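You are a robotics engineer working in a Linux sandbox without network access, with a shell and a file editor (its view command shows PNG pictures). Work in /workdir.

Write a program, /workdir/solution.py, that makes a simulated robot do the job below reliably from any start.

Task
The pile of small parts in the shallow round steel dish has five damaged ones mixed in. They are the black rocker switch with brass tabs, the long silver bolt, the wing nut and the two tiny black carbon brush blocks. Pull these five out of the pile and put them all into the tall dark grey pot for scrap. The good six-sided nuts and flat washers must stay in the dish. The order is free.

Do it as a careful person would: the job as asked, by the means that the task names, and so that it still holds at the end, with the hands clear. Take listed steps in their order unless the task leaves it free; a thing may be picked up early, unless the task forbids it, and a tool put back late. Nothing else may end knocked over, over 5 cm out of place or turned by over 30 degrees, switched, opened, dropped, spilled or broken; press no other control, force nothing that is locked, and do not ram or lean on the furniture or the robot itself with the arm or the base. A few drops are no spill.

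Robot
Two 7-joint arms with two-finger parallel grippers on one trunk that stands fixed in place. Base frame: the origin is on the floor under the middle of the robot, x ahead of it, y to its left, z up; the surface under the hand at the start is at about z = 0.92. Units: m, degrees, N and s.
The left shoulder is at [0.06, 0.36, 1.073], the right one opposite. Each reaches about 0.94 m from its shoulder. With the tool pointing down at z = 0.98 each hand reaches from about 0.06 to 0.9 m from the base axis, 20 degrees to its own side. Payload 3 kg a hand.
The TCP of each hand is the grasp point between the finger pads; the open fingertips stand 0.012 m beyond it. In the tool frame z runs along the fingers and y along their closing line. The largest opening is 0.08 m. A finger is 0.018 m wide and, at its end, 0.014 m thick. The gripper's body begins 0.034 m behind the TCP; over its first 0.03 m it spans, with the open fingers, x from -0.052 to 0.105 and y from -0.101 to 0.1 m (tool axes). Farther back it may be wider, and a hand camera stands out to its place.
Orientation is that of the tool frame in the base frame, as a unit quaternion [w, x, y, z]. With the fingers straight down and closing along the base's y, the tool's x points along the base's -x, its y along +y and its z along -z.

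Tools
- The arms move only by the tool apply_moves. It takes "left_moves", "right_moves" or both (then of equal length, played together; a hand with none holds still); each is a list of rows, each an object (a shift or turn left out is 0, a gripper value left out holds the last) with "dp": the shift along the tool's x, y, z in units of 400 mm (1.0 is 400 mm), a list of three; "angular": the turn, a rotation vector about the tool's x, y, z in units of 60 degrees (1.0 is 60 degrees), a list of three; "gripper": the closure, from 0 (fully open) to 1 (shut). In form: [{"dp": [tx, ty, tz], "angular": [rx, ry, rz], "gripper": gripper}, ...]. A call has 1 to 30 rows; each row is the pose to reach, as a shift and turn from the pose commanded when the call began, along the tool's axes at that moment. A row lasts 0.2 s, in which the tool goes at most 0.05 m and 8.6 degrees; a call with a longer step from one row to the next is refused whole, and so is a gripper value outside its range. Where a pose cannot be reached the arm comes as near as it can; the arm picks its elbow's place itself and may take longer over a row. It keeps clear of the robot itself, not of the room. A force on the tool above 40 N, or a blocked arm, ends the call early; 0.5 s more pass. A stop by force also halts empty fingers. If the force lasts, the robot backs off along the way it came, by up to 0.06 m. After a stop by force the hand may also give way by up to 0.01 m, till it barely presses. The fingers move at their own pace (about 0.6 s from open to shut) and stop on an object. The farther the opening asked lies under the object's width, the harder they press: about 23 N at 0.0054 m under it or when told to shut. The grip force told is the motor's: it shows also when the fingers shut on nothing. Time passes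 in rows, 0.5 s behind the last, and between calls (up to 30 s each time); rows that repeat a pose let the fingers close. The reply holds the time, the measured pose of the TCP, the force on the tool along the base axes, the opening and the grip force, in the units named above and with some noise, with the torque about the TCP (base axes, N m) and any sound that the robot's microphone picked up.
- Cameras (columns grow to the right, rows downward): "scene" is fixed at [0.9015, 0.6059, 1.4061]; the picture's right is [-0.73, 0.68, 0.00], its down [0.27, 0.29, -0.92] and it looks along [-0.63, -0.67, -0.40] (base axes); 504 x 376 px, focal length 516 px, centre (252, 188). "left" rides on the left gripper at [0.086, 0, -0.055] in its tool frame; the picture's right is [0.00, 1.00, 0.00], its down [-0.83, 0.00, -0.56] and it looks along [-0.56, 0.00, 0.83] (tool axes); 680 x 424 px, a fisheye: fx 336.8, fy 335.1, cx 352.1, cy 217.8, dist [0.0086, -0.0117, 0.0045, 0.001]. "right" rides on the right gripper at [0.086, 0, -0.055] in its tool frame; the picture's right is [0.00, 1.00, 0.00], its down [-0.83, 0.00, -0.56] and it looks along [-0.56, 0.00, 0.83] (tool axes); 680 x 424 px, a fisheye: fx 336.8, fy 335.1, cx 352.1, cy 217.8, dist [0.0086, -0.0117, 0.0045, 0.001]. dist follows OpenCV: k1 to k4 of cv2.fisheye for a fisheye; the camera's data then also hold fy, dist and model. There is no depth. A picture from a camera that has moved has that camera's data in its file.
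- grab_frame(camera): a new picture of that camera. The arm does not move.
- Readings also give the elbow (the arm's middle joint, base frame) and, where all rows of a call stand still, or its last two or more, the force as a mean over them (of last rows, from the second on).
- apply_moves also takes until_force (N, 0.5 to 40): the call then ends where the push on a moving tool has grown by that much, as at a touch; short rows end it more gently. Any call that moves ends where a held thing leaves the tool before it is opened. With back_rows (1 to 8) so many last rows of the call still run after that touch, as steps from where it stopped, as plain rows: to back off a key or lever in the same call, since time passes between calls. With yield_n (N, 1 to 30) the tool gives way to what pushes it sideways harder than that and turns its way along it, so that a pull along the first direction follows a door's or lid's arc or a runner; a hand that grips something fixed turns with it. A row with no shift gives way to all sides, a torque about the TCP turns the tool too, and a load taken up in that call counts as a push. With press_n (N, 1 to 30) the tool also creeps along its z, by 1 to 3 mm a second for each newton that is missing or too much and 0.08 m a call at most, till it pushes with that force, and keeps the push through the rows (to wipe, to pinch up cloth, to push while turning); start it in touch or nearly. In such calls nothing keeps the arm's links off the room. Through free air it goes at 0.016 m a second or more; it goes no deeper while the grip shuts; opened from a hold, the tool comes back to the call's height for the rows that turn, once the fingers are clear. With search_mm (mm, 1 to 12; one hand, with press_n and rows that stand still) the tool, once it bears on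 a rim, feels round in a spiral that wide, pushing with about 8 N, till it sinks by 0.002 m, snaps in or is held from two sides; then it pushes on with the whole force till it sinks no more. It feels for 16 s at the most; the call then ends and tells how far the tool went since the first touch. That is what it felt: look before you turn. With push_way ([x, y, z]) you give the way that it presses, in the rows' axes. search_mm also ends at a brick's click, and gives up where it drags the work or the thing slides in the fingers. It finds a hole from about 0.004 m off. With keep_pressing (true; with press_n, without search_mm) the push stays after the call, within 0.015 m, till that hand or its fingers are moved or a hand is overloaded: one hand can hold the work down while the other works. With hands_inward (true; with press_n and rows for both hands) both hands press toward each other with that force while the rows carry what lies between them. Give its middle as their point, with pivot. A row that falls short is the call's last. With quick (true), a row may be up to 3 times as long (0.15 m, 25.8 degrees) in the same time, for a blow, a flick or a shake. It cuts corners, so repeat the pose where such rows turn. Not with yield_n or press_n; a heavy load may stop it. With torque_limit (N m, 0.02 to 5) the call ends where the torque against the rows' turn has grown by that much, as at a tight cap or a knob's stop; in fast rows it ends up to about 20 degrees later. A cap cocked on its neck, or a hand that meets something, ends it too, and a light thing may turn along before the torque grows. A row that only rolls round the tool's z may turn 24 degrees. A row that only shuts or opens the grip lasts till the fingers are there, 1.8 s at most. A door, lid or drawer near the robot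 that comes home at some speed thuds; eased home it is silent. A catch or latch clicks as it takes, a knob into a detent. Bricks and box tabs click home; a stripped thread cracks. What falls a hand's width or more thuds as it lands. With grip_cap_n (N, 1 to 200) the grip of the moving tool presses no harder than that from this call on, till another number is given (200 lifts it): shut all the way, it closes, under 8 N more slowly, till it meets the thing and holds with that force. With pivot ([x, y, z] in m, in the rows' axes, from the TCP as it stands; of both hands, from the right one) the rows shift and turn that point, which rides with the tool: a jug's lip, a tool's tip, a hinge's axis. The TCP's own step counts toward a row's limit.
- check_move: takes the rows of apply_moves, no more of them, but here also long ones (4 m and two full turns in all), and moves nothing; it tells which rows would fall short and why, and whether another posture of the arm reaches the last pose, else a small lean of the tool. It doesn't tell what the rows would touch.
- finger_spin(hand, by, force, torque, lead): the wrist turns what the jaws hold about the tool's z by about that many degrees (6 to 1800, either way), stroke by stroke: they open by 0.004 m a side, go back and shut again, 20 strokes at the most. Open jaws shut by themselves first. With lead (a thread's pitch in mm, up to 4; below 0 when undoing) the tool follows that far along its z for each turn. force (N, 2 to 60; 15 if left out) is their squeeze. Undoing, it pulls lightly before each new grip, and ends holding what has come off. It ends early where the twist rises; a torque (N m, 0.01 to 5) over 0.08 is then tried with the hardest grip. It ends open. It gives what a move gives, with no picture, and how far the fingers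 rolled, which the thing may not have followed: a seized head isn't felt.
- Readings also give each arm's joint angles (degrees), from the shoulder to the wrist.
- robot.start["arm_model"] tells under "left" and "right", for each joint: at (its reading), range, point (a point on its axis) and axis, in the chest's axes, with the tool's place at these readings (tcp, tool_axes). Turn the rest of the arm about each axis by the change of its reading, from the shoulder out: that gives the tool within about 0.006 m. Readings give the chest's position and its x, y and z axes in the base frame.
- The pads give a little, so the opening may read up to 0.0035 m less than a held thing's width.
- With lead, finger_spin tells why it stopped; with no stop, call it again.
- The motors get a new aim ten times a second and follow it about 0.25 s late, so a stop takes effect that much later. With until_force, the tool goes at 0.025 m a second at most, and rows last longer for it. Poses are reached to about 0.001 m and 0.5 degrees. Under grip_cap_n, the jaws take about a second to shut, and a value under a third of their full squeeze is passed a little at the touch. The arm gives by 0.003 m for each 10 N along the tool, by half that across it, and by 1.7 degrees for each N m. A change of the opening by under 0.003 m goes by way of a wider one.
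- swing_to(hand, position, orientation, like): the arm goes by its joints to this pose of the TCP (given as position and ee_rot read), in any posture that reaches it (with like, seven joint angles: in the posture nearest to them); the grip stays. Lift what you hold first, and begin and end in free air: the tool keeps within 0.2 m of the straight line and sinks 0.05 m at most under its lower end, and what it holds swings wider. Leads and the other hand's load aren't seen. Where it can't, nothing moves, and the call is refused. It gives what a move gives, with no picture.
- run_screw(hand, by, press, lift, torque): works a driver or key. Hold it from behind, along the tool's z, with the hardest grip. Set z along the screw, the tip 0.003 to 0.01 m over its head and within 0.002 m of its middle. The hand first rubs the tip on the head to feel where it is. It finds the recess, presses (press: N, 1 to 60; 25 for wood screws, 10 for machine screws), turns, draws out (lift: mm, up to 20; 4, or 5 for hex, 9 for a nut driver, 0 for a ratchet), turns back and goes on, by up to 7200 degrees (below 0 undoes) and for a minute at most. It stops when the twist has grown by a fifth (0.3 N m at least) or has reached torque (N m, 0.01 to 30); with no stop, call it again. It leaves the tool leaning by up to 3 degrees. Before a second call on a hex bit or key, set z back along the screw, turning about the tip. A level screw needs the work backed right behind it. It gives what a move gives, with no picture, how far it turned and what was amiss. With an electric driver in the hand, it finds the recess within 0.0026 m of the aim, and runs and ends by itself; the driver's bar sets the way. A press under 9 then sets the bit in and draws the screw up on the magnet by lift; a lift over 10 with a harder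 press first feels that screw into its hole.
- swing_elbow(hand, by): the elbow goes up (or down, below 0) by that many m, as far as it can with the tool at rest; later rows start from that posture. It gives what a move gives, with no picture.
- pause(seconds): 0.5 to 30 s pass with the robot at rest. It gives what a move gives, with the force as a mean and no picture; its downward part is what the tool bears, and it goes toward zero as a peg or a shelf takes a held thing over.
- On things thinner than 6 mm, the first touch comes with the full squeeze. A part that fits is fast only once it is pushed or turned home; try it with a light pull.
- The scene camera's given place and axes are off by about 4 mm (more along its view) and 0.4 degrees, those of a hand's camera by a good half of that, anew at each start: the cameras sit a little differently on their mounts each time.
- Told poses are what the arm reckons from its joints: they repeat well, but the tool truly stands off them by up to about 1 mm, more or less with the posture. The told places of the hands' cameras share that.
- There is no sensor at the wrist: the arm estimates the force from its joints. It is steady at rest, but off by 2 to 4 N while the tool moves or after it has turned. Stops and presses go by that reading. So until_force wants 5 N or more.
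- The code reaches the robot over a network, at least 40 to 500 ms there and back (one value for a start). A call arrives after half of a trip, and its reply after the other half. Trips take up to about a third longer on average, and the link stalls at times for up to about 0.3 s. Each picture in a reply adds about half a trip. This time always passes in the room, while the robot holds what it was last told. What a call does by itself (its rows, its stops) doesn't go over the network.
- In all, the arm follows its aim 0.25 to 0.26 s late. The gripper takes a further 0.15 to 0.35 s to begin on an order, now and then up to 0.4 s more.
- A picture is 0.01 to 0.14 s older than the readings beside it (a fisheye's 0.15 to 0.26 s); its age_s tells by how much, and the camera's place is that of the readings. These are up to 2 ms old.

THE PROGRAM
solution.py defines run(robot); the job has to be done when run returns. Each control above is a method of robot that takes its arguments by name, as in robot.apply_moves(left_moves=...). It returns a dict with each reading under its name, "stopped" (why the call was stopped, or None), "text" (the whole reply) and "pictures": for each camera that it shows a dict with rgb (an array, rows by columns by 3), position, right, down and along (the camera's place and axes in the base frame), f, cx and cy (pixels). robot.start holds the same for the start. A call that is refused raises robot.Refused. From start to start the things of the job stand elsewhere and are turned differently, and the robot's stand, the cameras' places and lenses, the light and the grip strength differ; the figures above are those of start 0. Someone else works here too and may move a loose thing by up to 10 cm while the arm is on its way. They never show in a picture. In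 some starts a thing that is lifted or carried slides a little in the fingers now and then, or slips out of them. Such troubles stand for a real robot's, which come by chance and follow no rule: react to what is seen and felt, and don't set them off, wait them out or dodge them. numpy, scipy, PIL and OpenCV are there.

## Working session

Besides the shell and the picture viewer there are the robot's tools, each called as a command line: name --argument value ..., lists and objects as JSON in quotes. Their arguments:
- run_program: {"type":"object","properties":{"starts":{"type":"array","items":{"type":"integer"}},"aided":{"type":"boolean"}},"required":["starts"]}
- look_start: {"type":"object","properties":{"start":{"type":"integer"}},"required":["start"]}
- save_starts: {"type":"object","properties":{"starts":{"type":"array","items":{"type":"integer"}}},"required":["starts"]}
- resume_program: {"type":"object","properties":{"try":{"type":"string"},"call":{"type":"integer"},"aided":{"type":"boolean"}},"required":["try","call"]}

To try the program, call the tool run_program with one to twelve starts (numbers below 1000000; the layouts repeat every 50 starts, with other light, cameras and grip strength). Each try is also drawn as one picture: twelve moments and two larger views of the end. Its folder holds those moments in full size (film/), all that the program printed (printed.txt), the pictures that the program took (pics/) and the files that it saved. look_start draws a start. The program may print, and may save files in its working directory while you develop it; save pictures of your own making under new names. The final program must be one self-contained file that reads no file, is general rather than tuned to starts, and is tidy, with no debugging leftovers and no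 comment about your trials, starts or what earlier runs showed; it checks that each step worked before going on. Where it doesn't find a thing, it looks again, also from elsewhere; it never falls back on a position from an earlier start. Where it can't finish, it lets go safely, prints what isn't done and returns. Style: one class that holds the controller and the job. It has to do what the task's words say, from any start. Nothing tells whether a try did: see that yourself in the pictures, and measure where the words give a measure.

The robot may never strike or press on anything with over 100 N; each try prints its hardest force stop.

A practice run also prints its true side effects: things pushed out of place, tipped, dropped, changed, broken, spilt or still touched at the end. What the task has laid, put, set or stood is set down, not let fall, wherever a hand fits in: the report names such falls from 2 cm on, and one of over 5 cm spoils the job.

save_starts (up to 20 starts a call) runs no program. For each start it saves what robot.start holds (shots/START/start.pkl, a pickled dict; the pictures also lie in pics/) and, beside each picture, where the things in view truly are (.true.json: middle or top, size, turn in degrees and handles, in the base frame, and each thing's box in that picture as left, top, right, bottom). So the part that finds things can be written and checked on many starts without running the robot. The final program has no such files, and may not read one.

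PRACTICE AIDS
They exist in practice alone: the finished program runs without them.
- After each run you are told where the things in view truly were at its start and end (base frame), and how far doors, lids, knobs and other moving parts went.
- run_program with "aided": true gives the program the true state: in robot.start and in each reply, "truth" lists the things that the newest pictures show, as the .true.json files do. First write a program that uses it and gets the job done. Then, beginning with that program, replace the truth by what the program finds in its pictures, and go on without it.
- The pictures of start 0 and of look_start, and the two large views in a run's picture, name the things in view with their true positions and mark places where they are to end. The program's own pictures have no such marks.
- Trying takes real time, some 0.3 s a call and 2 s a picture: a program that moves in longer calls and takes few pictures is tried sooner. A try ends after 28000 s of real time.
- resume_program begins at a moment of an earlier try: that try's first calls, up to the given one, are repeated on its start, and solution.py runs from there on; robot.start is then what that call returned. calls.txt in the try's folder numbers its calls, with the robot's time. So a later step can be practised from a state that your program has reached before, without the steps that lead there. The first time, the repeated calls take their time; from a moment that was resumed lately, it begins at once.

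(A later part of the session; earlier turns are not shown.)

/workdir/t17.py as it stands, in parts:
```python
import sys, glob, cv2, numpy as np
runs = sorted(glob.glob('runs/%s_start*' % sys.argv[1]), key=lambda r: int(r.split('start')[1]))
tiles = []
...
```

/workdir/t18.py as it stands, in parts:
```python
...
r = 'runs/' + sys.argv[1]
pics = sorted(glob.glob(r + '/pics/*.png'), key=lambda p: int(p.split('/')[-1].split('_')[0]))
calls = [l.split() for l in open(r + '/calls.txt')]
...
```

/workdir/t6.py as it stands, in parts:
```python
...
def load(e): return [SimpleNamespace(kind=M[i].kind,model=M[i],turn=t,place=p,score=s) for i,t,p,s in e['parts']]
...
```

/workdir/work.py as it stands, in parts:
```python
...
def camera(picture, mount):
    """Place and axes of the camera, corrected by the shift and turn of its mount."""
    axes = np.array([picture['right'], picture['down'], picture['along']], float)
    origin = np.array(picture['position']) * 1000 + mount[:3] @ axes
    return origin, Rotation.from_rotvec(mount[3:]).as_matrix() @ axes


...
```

```bash
cd /workdir; cat > t19.py <<'EOF'
"""t19.py run: last dish picture of each start; t19.py run s1 s2: six pot views of those starts"""
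import sys, glob, cv2, numpy as np, json
import work as W
def pics_of(r): return sorted(glob.glob(r + '/pics/*.png'), key=lambda p: int(p.split('/')[-1].split('_')[0]))
tiles = []
if len(sys.argv) == 2:
    for r in sorted(glob.glob('runs/%s_start*' % sys.argv[1]), key=lambda r: int(r.split('start')[1])):
        P = pics_of(r)[:-6]
        low = [p for p in P if json.load(open(p[:-3] + 'json'))['position'][2] < 1.15]
        t = cv2.imread(low[-3])[20:320, 190:520].copy()
        cv2.putText(t, r.split('start')[1], (5, 22), 0, 0.8, (0, 255, 255), 2); tiles.append(t)
    n = 4; out = 'v/t19.png'
else:
    for s in sys.argv[2:]:
        for p in pics_of('runs/%s_start%s' % (sys.argv[1], s))[-6:]:
            t = cv2.resize(cv2.imread(p)[10:190, 262:442], (540, 540), interpolation=cv2.INTER_CUBIC)
            t = (255 * (t / 255) ** 0.6).astype(np.uint8)
            cv2.putText(t, s, (5, 22), 0, 0.8, (0, 255, 255), 2); tiles.append(t)
    n = 3; out = 'v/t19b.png'
while len(tiles) % n: tiles.append(0 * tiles[0])
cv2.imwrite(out, np.vstack([np.hstack(tiles[i:i + n]) for i in range(0, len(tiles), n)]))
EOF
python3 t19.py 024; python3 t19.py 024 118 120
```

```text
(no output)
```

View /workdir/v/t19.png

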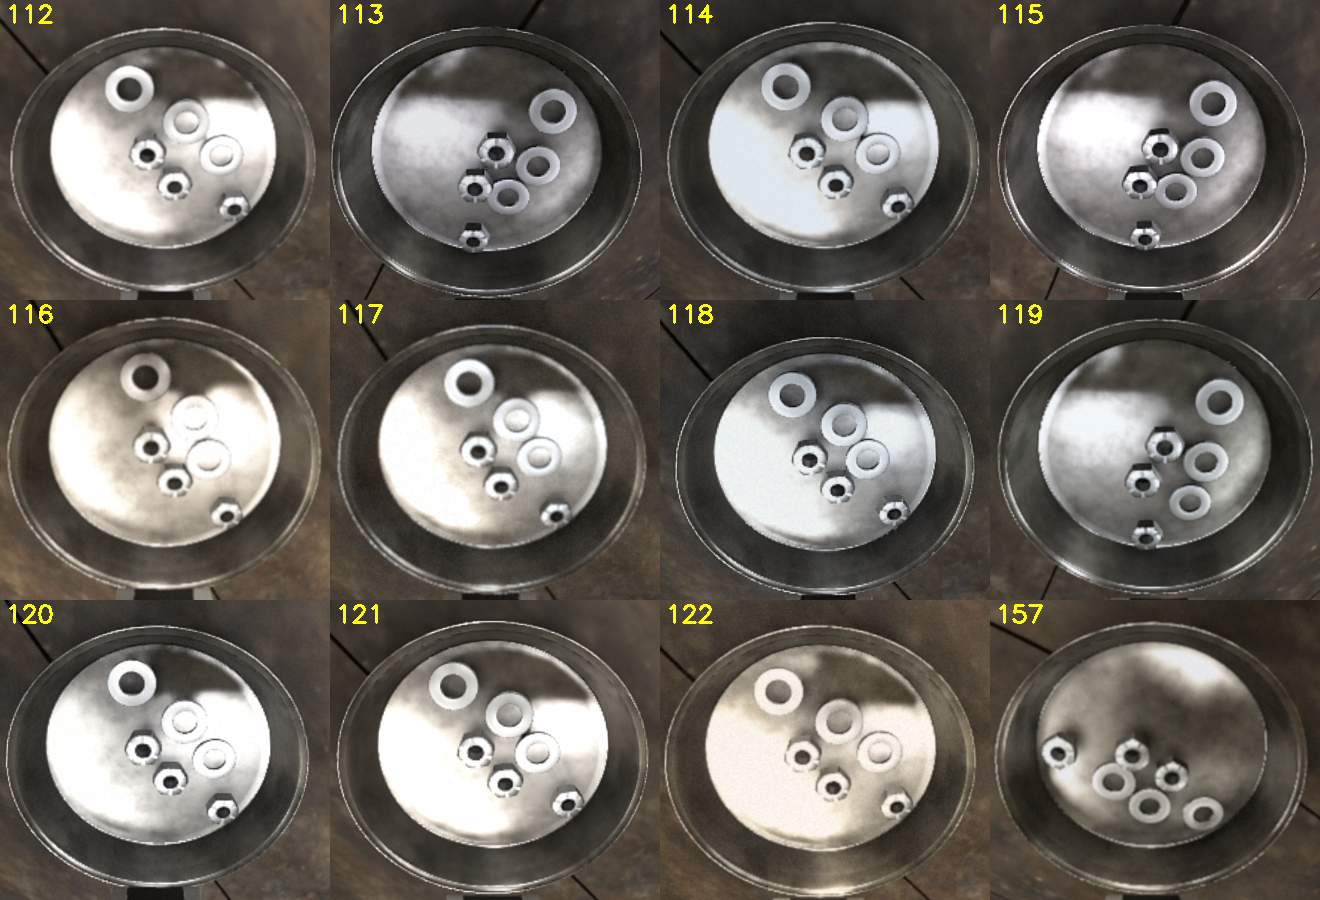

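View /workdir/v/t19b.png

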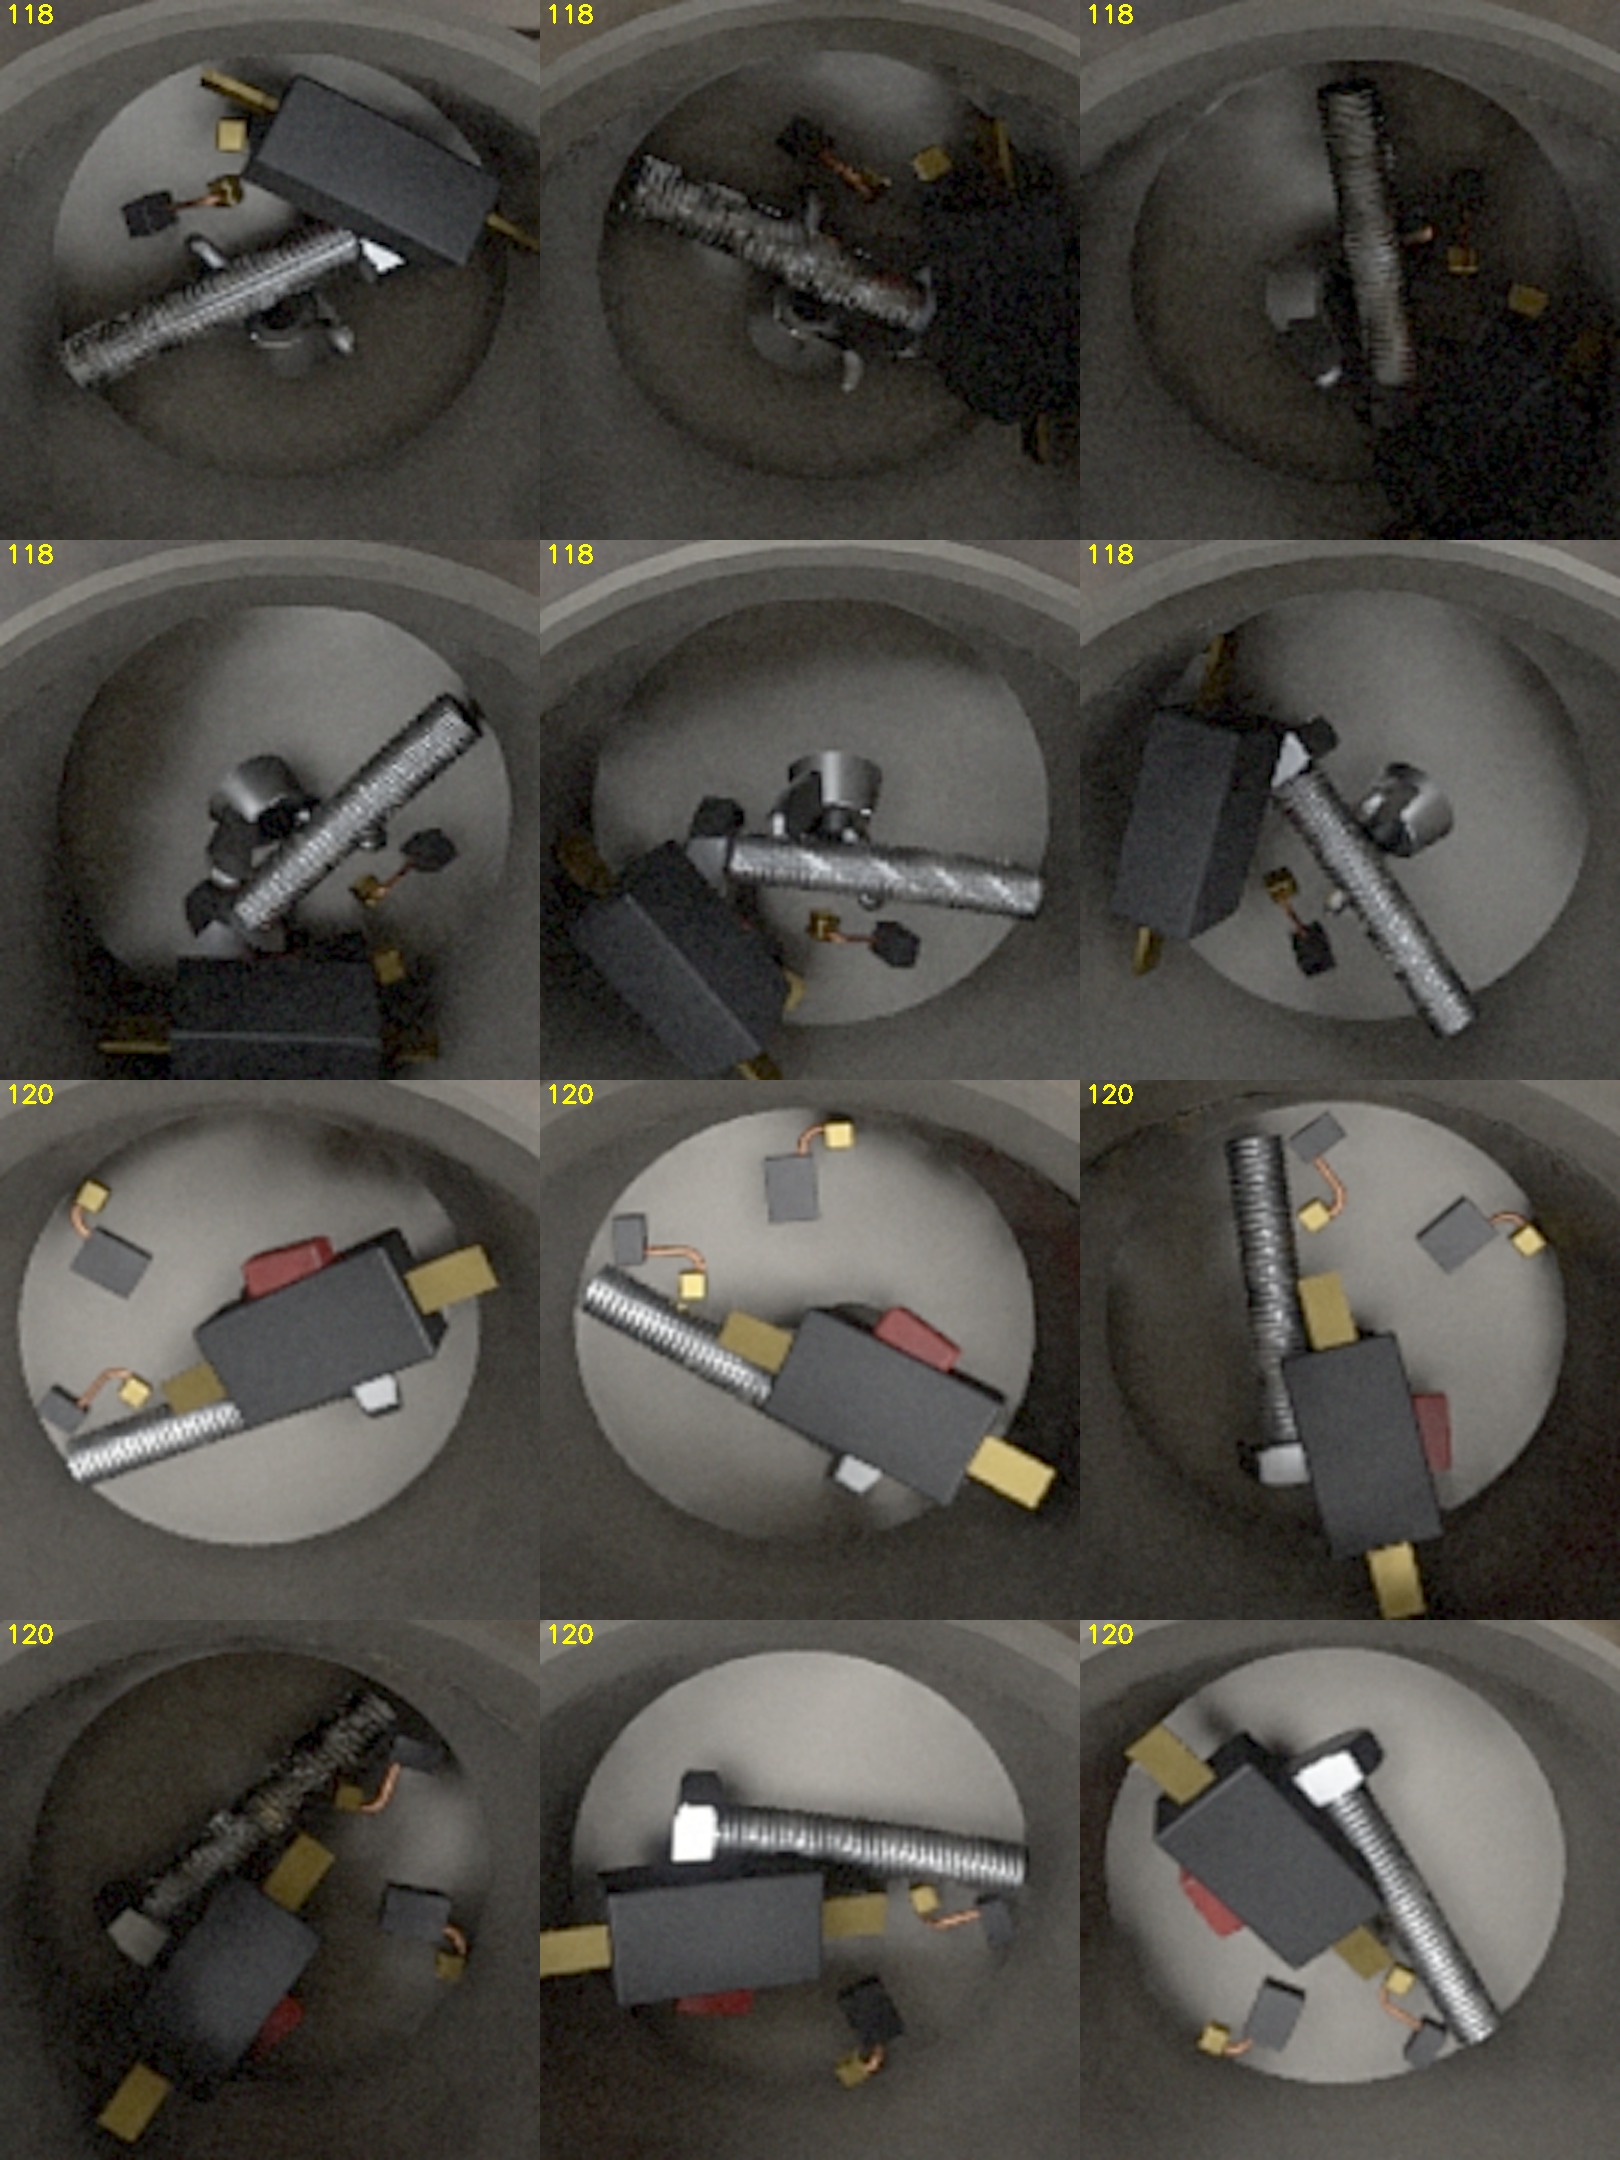

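```bash
cd /workdir; cat > t20.py <<'EOF'
"""t20.py run_start potx poty: pictures taken near the pot, in order"""
import sys, glob, cv2, numpy as np, json
r = 'runs/' + sys.argv[1]; pot = np.array([float(sys.argv[2]), float(sys.argv[3])])
tiles = []
for p in sorted(glob.glob(r + '/pics/*.png'), key=lambda p: int(p.split('/')[-1].split('_')[0]))[:-6]:
    j = json.load(open(p[:-3] + 'json'))
    if 'scene' not in p and np.hypot(*(np.array(j['position'][:2]) - pot)) < 0.1 and j['position'][2] < 1.15:
        t = cv2.resize(cv2.imread(p)[110:260, 252:452], (400, 300), interpolation=cv2.INTER_CUBIC)
        t = (255 * (t / 255) ** 0.6).astype(np.uint8)
        cv2.putText(t, p.split('/')[-1][:3], (5, 22), 0, 0.8, (0, 255, 255), 2); tiles.append(t)
while len(tiles) % 4: tiles.append(0 * tiles[0])
cv2.imwrite('v/t20.png', np.vstack([np.hstack(tiles[i:i + 4]) for i in range(0, len(tiles), 4)]))
EOF
python3 t20.py 024_start120 0.299 0.258
```

```text
(no output)
```

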